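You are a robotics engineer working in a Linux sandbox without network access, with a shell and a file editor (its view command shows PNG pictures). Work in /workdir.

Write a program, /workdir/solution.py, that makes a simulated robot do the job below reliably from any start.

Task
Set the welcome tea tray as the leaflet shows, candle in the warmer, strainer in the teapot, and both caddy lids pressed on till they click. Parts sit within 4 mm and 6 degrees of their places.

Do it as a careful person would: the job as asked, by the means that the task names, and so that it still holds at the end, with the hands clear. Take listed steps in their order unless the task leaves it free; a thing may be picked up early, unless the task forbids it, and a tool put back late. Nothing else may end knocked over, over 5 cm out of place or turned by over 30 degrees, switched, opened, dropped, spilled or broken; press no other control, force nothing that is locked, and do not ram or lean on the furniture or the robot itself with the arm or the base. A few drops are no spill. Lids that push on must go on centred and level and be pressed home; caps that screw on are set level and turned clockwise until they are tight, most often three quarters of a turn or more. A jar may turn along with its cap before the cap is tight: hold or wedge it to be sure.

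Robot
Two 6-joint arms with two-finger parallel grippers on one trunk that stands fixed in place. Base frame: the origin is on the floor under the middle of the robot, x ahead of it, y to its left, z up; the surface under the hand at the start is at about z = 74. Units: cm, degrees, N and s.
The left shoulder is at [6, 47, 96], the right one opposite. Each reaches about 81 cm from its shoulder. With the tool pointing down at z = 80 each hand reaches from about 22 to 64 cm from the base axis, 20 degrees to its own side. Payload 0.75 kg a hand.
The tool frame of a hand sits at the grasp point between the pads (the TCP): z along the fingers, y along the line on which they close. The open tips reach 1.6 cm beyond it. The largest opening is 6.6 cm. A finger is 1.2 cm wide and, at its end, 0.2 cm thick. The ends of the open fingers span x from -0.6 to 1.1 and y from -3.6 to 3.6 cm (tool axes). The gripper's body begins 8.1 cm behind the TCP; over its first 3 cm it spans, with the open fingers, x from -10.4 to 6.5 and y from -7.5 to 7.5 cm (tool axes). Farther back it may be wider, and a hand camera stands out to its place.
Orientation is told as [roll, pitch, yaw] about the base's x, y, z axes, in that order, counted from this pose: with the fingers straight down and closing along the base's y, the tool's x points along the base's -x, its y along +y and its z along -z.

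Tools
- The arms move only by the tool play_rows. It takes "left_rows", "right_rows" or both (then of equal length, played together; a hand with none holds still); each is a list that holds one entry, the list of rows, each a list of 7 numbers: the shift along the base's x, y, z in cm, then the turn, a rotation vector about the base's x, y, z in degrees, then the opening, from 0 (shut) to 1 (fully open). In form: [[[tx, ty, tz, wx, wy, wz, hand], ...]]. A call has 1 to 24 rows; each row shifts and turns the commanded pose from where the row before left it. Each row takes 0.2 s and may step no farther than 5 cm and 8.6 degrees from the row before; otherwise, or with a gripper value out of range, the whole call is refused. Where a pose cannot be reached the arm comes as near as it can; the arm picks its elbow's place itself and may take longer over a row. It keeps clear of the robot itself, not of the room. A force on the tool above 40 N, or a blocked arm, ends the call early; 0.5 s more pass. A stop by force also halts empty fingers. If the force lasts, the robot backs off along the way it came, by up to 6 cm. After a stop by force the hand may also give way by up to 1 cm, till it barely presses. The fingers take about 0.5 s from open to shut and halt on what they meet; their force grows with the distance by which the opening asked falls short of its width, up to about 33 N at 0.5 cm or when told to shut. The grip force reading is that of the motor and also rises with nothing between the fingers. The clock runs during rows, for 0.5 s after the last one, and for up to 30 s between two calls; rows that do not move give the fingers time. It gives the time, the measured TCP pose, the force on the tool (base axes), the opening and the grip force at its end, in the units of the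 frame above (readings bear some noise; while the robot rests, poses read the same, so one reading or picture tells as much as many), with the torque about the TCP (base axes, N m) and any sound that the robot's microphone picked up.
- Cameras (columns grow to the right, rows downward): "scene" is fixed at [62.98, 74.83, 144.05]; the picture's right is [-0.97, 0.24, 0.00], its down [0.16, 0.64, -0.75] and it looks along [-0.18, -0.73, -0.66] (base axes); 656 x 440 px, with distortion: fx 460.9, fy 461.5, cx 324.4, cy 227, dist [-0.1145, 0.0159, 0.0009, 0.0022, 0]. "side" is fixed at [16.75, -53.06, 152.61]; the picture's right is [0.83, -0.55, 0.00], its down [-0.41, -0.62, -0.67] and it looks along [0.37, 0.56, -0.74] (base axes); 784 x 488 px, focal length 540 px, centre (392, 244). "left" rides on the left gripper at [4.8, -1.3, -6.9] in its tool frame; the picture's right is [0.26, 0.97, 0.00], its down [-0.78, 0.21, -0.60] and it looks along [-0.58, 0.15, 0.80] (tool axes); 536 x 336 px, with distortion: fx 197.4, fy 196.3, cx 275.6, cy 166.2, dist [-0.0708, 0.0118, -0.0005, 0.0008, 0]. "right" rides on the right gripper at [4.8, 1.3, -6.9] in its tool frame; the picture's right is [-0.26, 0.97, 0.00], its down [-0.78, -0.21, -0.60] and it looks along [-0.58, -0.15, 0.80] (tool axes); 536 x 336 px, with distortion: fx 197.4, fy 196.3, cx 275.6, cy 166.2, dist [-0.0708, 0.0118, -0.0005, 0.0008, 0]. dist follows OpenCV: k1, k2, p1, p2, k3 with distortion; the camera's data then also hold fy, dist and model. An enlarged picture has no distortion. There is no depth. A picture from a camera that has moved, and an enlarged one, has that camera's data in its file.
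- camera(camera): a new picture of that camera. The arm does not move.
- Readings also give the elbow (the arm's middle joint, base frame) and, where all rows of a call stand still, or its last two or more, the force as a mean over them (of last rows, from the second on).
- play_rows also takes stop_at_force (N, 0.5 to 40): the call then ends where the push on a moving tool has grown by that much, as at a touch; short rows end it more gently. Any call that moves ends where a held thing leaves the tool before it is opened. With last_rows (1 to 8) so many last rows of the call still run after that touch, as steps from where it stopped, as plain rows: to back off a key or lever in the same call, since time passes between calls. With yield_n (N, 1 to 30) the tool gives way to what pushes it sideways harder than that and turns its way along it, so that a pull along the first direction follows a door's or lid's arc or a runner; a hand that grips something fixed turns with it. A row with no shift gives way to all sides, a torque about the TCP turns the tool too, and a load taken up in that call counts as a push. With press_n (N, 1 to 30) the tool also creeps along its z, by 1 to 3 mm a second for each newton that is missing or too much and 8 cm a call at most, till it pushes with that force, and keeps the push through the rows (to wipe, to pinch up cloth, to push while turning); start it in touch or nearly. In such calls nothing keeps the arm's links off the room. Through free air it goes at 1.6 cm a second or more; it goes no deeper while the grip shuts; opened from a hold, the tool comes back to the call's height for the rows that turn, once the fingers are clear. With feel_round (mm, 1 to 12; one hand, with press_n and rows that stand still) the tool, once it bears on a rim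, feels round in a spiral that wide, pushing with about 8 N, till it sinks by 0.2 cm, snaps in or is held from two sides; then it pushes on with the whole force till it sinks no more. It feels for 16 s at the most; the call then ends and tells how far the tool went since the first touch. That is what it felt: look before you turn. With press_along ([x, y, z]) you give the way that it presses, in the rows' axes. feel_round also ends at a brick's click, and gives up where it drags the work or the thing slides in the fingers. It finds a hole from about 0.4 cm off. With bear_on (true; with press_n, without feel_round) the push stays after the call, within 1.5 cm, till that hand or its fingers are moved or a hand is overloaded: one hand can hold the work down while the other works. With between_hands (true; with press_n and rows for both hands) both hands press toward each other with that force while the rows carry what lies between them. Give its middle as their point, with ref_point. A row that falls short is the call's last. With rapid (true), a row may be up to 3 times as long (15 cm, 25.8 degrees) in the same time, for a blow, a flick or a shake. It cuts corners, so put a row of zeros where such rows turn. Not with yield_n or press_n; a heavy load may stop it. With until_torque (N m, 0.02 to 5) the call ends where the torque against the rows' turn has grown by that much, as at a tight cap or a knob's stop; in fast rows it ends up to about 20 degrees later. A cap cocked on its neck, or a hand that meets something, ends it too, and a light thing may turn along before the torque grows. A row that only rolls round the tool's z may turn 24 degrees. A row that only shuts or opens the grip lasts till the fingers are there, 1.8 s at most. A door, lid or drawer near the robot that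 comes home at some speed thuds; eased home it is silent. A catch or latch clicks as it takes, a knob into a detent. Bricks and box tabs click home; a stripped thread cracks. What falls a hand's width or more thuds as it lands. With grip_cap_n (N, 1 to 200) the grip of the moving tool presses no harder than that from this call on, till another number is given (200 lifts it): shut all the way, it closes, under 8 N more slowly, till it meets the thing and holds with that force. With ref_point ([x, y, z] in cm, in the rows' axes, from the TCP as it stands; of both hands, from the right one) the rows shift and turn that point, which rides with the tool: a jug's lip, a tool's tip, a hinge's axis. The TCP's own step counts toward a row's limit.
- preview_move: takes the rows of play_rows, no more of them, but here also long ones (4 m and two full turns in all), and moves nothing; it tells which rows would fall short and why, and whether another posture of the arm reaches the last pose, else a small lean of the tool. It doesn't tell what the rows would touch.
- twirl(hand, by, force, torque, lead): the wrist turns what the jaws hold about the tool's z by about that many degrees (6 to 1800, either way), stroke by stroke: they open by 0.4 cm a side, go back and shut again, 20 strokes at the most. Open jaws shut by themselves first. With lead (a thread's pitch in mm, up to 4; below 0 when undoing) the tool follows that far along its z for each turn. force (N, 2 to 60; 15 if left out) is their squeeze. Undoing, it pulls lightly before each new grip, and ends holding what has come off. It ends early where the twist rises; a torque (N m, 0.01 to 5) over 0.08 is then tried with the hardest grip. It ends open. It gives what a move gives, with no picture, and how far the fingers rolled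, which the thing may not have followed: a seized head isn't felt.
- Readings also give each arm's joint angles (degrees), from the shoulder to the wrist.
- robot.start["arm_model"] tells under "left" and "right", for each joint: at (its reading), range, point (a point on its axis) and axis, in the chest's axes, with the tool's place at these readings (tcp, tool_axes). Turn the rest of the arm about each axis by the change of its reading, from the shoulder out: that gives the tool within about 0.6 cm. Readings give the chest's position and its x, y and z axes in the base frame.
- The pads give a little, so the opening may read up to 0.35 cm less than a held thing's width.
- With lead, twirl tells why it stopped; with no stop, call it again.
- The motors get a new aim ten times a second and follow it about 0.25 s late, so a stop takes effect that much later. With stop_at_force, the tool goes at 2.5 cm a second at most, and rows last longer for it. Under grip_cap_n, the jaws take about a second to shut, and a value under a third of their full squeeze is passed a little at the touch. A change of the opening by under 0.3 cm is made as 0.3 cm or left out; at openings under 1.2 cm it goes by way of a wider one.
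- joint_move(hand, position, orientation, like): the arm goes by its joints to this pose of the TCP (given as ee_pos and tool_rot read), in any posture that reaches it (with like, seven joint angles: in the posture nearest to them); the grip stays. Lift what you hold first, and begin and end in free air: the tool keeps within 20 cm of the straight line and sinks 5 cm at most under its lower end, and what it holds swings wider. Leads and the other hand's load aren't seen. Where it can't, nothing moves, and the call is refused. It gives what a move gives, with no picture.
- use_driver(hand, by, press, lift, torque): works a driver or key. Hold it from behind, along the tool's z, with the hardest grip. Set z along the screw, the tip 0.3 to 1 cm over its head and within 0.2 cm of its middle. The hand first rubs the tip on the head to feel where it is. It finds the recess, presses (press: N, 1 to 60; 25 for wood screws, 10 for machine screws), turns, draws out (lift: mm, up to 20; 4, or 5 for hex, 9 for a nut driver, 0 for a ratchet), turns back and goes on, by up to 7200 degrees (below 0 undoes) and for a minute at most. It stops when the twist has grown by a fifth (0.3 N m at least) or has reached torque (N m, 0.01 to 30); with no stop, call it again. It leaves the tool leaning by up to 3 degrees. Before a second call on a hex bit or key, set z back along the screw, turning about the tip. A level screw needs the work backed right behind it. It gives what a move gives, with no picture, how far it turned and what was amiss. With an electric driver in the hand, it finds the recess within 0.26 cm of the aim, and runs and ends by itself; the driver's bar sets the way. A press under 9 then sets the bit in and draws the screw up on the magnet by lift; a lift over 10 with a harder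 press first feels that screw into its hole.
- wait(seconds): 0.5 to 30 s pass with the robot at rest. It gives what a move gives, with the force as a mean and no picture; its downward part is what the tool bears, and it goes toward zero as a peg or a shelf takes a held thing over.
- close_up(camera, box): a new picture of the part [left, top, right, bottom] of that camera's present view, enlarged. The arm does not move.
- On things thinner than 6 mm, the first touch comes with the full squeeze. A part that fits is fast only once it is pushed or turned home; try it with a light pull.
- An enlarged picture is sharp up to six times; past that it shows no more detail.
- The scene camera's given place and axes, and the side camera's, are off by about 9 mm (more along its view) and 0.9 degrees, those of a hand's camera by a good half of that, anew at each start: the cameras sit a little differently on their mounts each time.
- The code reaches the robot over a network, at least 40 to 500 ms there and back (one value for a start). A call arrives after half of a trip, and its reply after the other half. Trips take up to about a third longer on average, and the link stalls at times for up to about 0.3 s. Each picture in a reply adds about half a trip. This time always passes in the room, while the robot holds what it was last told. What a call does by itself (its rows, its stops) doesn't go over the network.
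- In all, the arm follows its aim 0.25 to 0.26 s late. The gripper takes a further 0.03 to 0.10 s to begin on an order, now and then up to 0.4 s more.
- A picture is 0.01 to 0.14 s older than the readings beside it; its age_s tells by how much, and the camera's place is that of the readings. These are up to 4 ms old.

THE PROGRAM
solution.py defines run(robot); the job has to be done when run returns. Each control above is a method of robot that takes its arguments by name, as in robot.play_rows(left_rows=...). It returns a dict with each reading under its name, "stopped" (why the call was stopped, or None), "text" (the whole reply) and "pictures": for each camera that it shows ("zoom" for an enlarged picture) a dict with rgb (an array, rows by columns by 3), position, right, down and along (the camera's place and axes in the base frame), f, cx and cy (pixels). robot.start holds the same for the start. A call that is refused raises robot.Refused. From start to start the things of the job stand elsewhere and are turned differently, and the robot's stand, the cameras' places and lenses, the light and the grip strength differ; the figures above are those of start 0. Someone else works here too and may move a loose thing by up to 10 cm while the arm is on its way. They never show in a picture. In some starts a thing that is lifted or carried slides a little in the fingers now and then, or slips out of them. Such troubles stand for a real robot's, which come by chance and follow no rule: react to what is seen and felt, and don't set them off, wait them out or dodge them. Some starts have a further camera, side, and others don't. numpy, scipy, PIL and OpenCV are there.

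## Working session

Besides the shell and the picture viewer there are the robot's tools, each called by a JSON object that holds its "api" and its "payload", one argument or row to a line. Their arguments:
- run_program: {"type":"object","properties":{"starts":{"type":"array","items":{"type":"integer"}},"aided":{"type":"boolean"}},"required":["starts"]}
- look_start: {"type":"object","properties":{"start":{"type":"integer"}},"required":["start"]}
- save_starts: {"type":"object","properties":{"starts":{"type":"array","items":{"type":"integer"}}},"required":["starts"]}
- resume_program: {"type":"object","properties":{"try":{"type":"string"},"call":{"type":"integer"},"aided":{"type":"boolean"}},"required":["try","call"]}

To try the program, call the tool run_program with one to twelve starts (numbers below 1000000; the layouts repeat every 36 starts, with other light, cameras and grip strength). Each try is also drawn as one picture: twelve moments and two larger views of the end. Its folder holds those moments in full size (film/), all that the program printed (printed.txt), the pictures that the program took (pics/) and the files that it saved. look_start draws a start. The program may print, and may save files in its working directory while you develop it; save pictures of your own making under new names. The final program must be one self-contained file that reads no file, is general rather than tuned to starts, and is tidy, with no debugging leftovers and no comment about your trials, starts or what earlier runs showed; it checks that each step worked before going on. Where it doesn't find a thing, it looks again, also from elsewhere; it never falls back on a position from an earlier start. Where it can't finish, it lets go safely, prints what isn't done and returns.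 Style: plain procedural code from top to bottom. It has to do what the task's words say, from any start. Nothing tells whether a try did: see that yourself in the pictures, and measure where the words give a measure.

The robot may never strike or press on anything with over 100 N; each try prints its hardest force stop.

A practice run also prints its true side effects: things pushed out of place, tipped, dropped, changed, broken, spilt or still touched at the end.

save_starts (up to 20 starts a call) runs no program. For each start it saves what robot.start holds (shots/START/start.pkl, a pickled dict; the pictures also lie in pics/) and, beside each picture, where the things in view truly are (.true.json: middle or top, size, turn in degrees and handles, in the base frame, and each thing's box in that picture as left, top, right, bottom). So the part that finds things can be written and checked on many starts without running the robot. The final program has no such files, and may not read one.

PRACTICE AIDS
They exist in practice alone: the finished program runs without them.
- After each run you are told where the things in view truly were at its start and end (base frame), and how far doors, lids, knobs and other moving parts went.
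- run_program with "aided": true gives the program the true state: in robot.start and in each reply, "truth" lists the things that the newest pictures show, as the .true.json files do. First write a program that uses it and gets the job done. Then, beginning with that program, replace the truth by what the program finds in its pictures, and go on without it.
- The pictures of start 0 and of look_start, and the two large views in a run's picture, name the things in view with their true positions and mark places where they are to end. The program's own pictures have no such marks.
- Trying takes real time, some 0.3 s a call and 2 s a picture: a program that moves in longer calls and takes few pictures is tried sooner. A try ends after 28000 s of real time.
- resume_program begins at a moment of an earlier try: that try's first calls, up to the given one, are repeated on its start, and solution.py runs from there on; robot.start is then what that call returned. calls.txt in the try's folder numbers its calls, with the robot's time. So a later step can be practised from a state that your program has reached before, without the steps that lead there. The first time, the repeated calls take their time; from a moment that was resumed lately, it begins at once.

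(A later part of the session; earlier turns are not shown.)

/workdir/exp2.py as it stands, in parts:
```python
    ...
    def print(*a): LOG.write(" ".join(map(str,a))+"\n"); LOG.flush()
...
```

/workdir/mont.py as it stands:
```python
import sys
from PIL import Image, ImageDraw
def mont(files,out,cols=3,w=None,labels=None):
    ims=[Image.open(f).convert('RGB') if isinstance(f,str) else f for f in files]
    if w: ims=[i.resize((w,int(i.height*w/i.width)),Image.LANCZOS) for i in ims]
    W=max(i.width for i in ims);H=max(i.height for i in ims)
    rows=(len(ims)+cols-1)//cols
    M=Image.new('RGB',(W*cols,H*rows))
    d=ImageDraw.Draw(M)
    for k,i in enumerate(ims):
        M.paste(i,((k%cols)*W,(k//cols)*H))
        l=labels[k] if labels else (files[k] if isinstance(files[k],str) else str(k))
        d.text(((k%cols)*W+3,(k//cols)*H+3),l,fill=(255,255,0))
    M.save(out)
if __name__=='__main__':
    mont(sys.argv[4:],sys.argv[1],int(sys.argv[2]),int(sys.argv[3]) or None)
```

View /workdir/runs/028_start470/film.png

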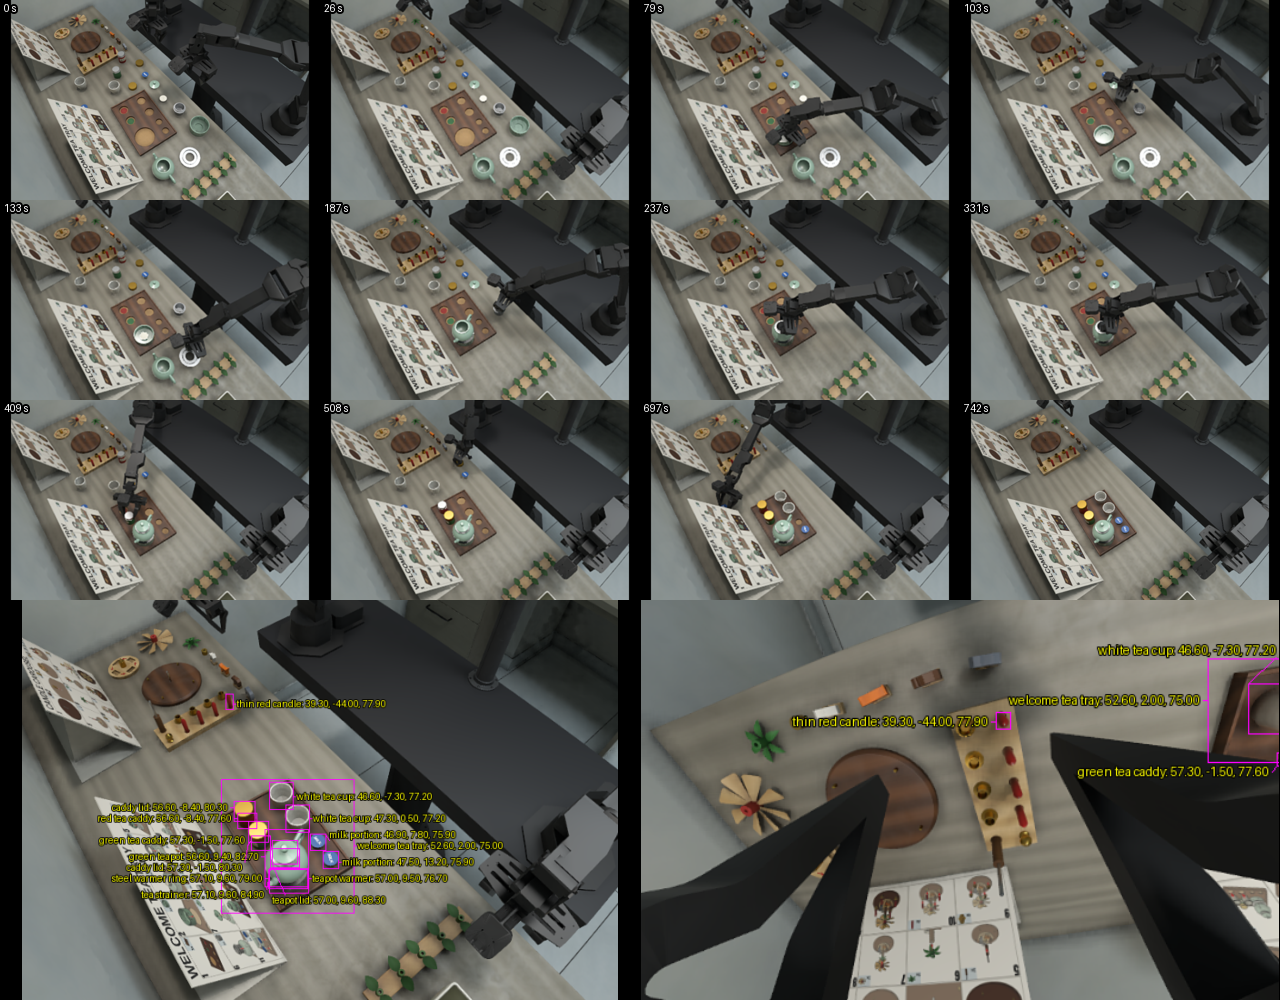

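```bash
cd /workdir && sed -n 328,352p runs/028_start474/calls.txt | tr '\n' ';'; echo; python3 - <<'E'
import glob
from mont import mont
R='runs/028_start474'
calls=[l.split() for l in open(R+'/calls.txt')]
cams=[int(c[0]) for c in calls if c[-1]=='camera']
pics=sorted(p for p in glob.glob(R+'/pics/*.png') if not p.split('/')[-1].startswith('000'))
sel=[(c,p) for c,p in zip(cams,pics) if 325<c<360][:6]
print(len(cams),len(pics),sel)
mont([p for c,p in sel],'pics/m474.png',3,None,['call %d'%c for c,p in sel])
E
```

```text
328 568.9 s play_rows;329 570.6 s play_rows;330 572.2 s play_rows;331 572.5 s camera;332 574.2 s play_rows;333 576.6 s play_rows;334 576.9 s camera;335 579.2 s play_rows;336 579.5 s camera;337 584.8 s play_rows;338 586.8 s play_rows;339 588.1 s play_rows;340 589.7 s play_rows;341 591.9 s play_rows;342 593.9 s play_rows;343 595.8 s play_rows;344 597.7 s play_rows;345 599.0 s wait;346 601.2 s play_rows;347 603.8 s play_rows;348 604.8 s joint_move;349 607.2 s play_rows;350 607.5 s camera;351 609.7 s play_rows;352 611.5 s play_rows;
135 135 [(331, 'runs/028_start474/pics/374_right.png'), (334, 'runs/028_start474/pics/377_right.png'), (336, 'runs/028_start474/pics/379_right.png'), (350, 'runs/028_start474/pics/394_right.png'), (353, 'runs/028_start474/pics/397_right.png'), (357, 'runs/028_start474/pics/401_right.png')]
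```

View /workdir/pics/m474.png

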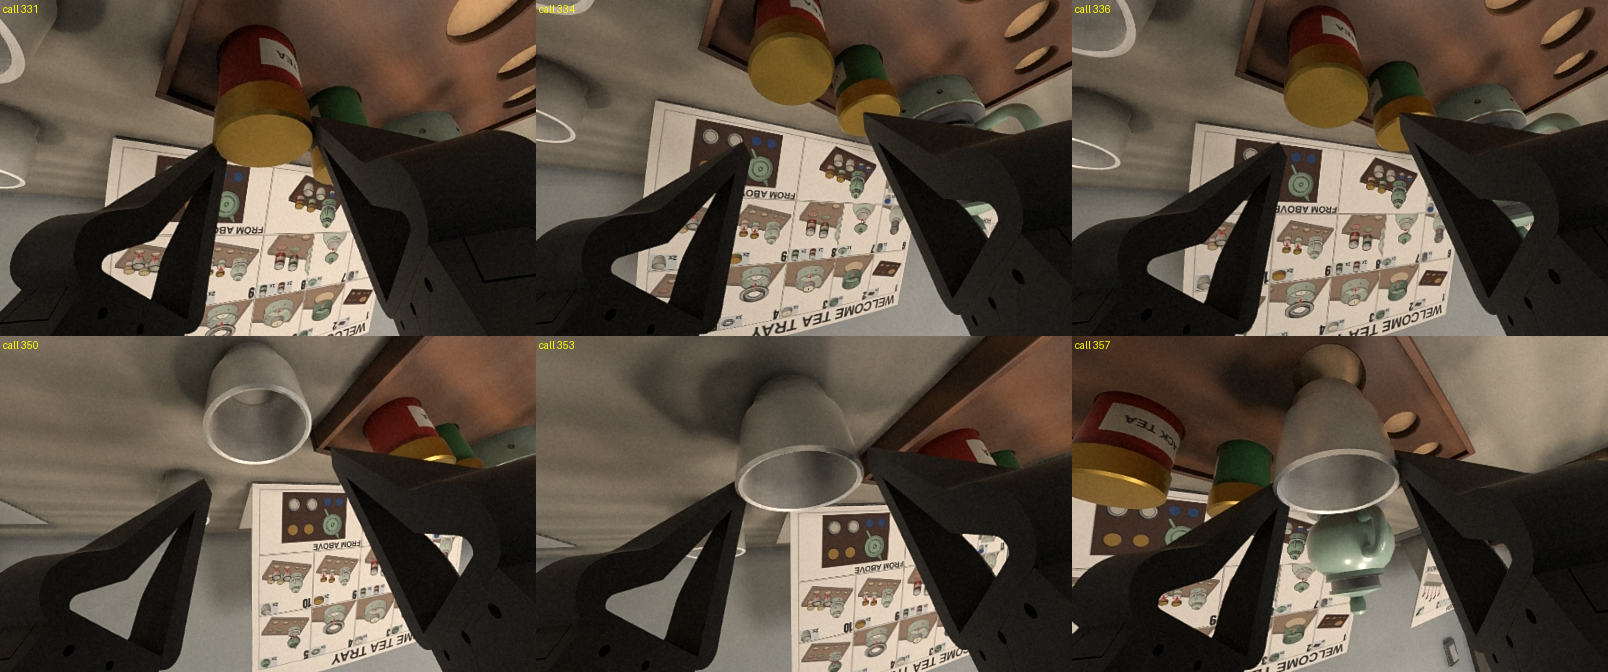

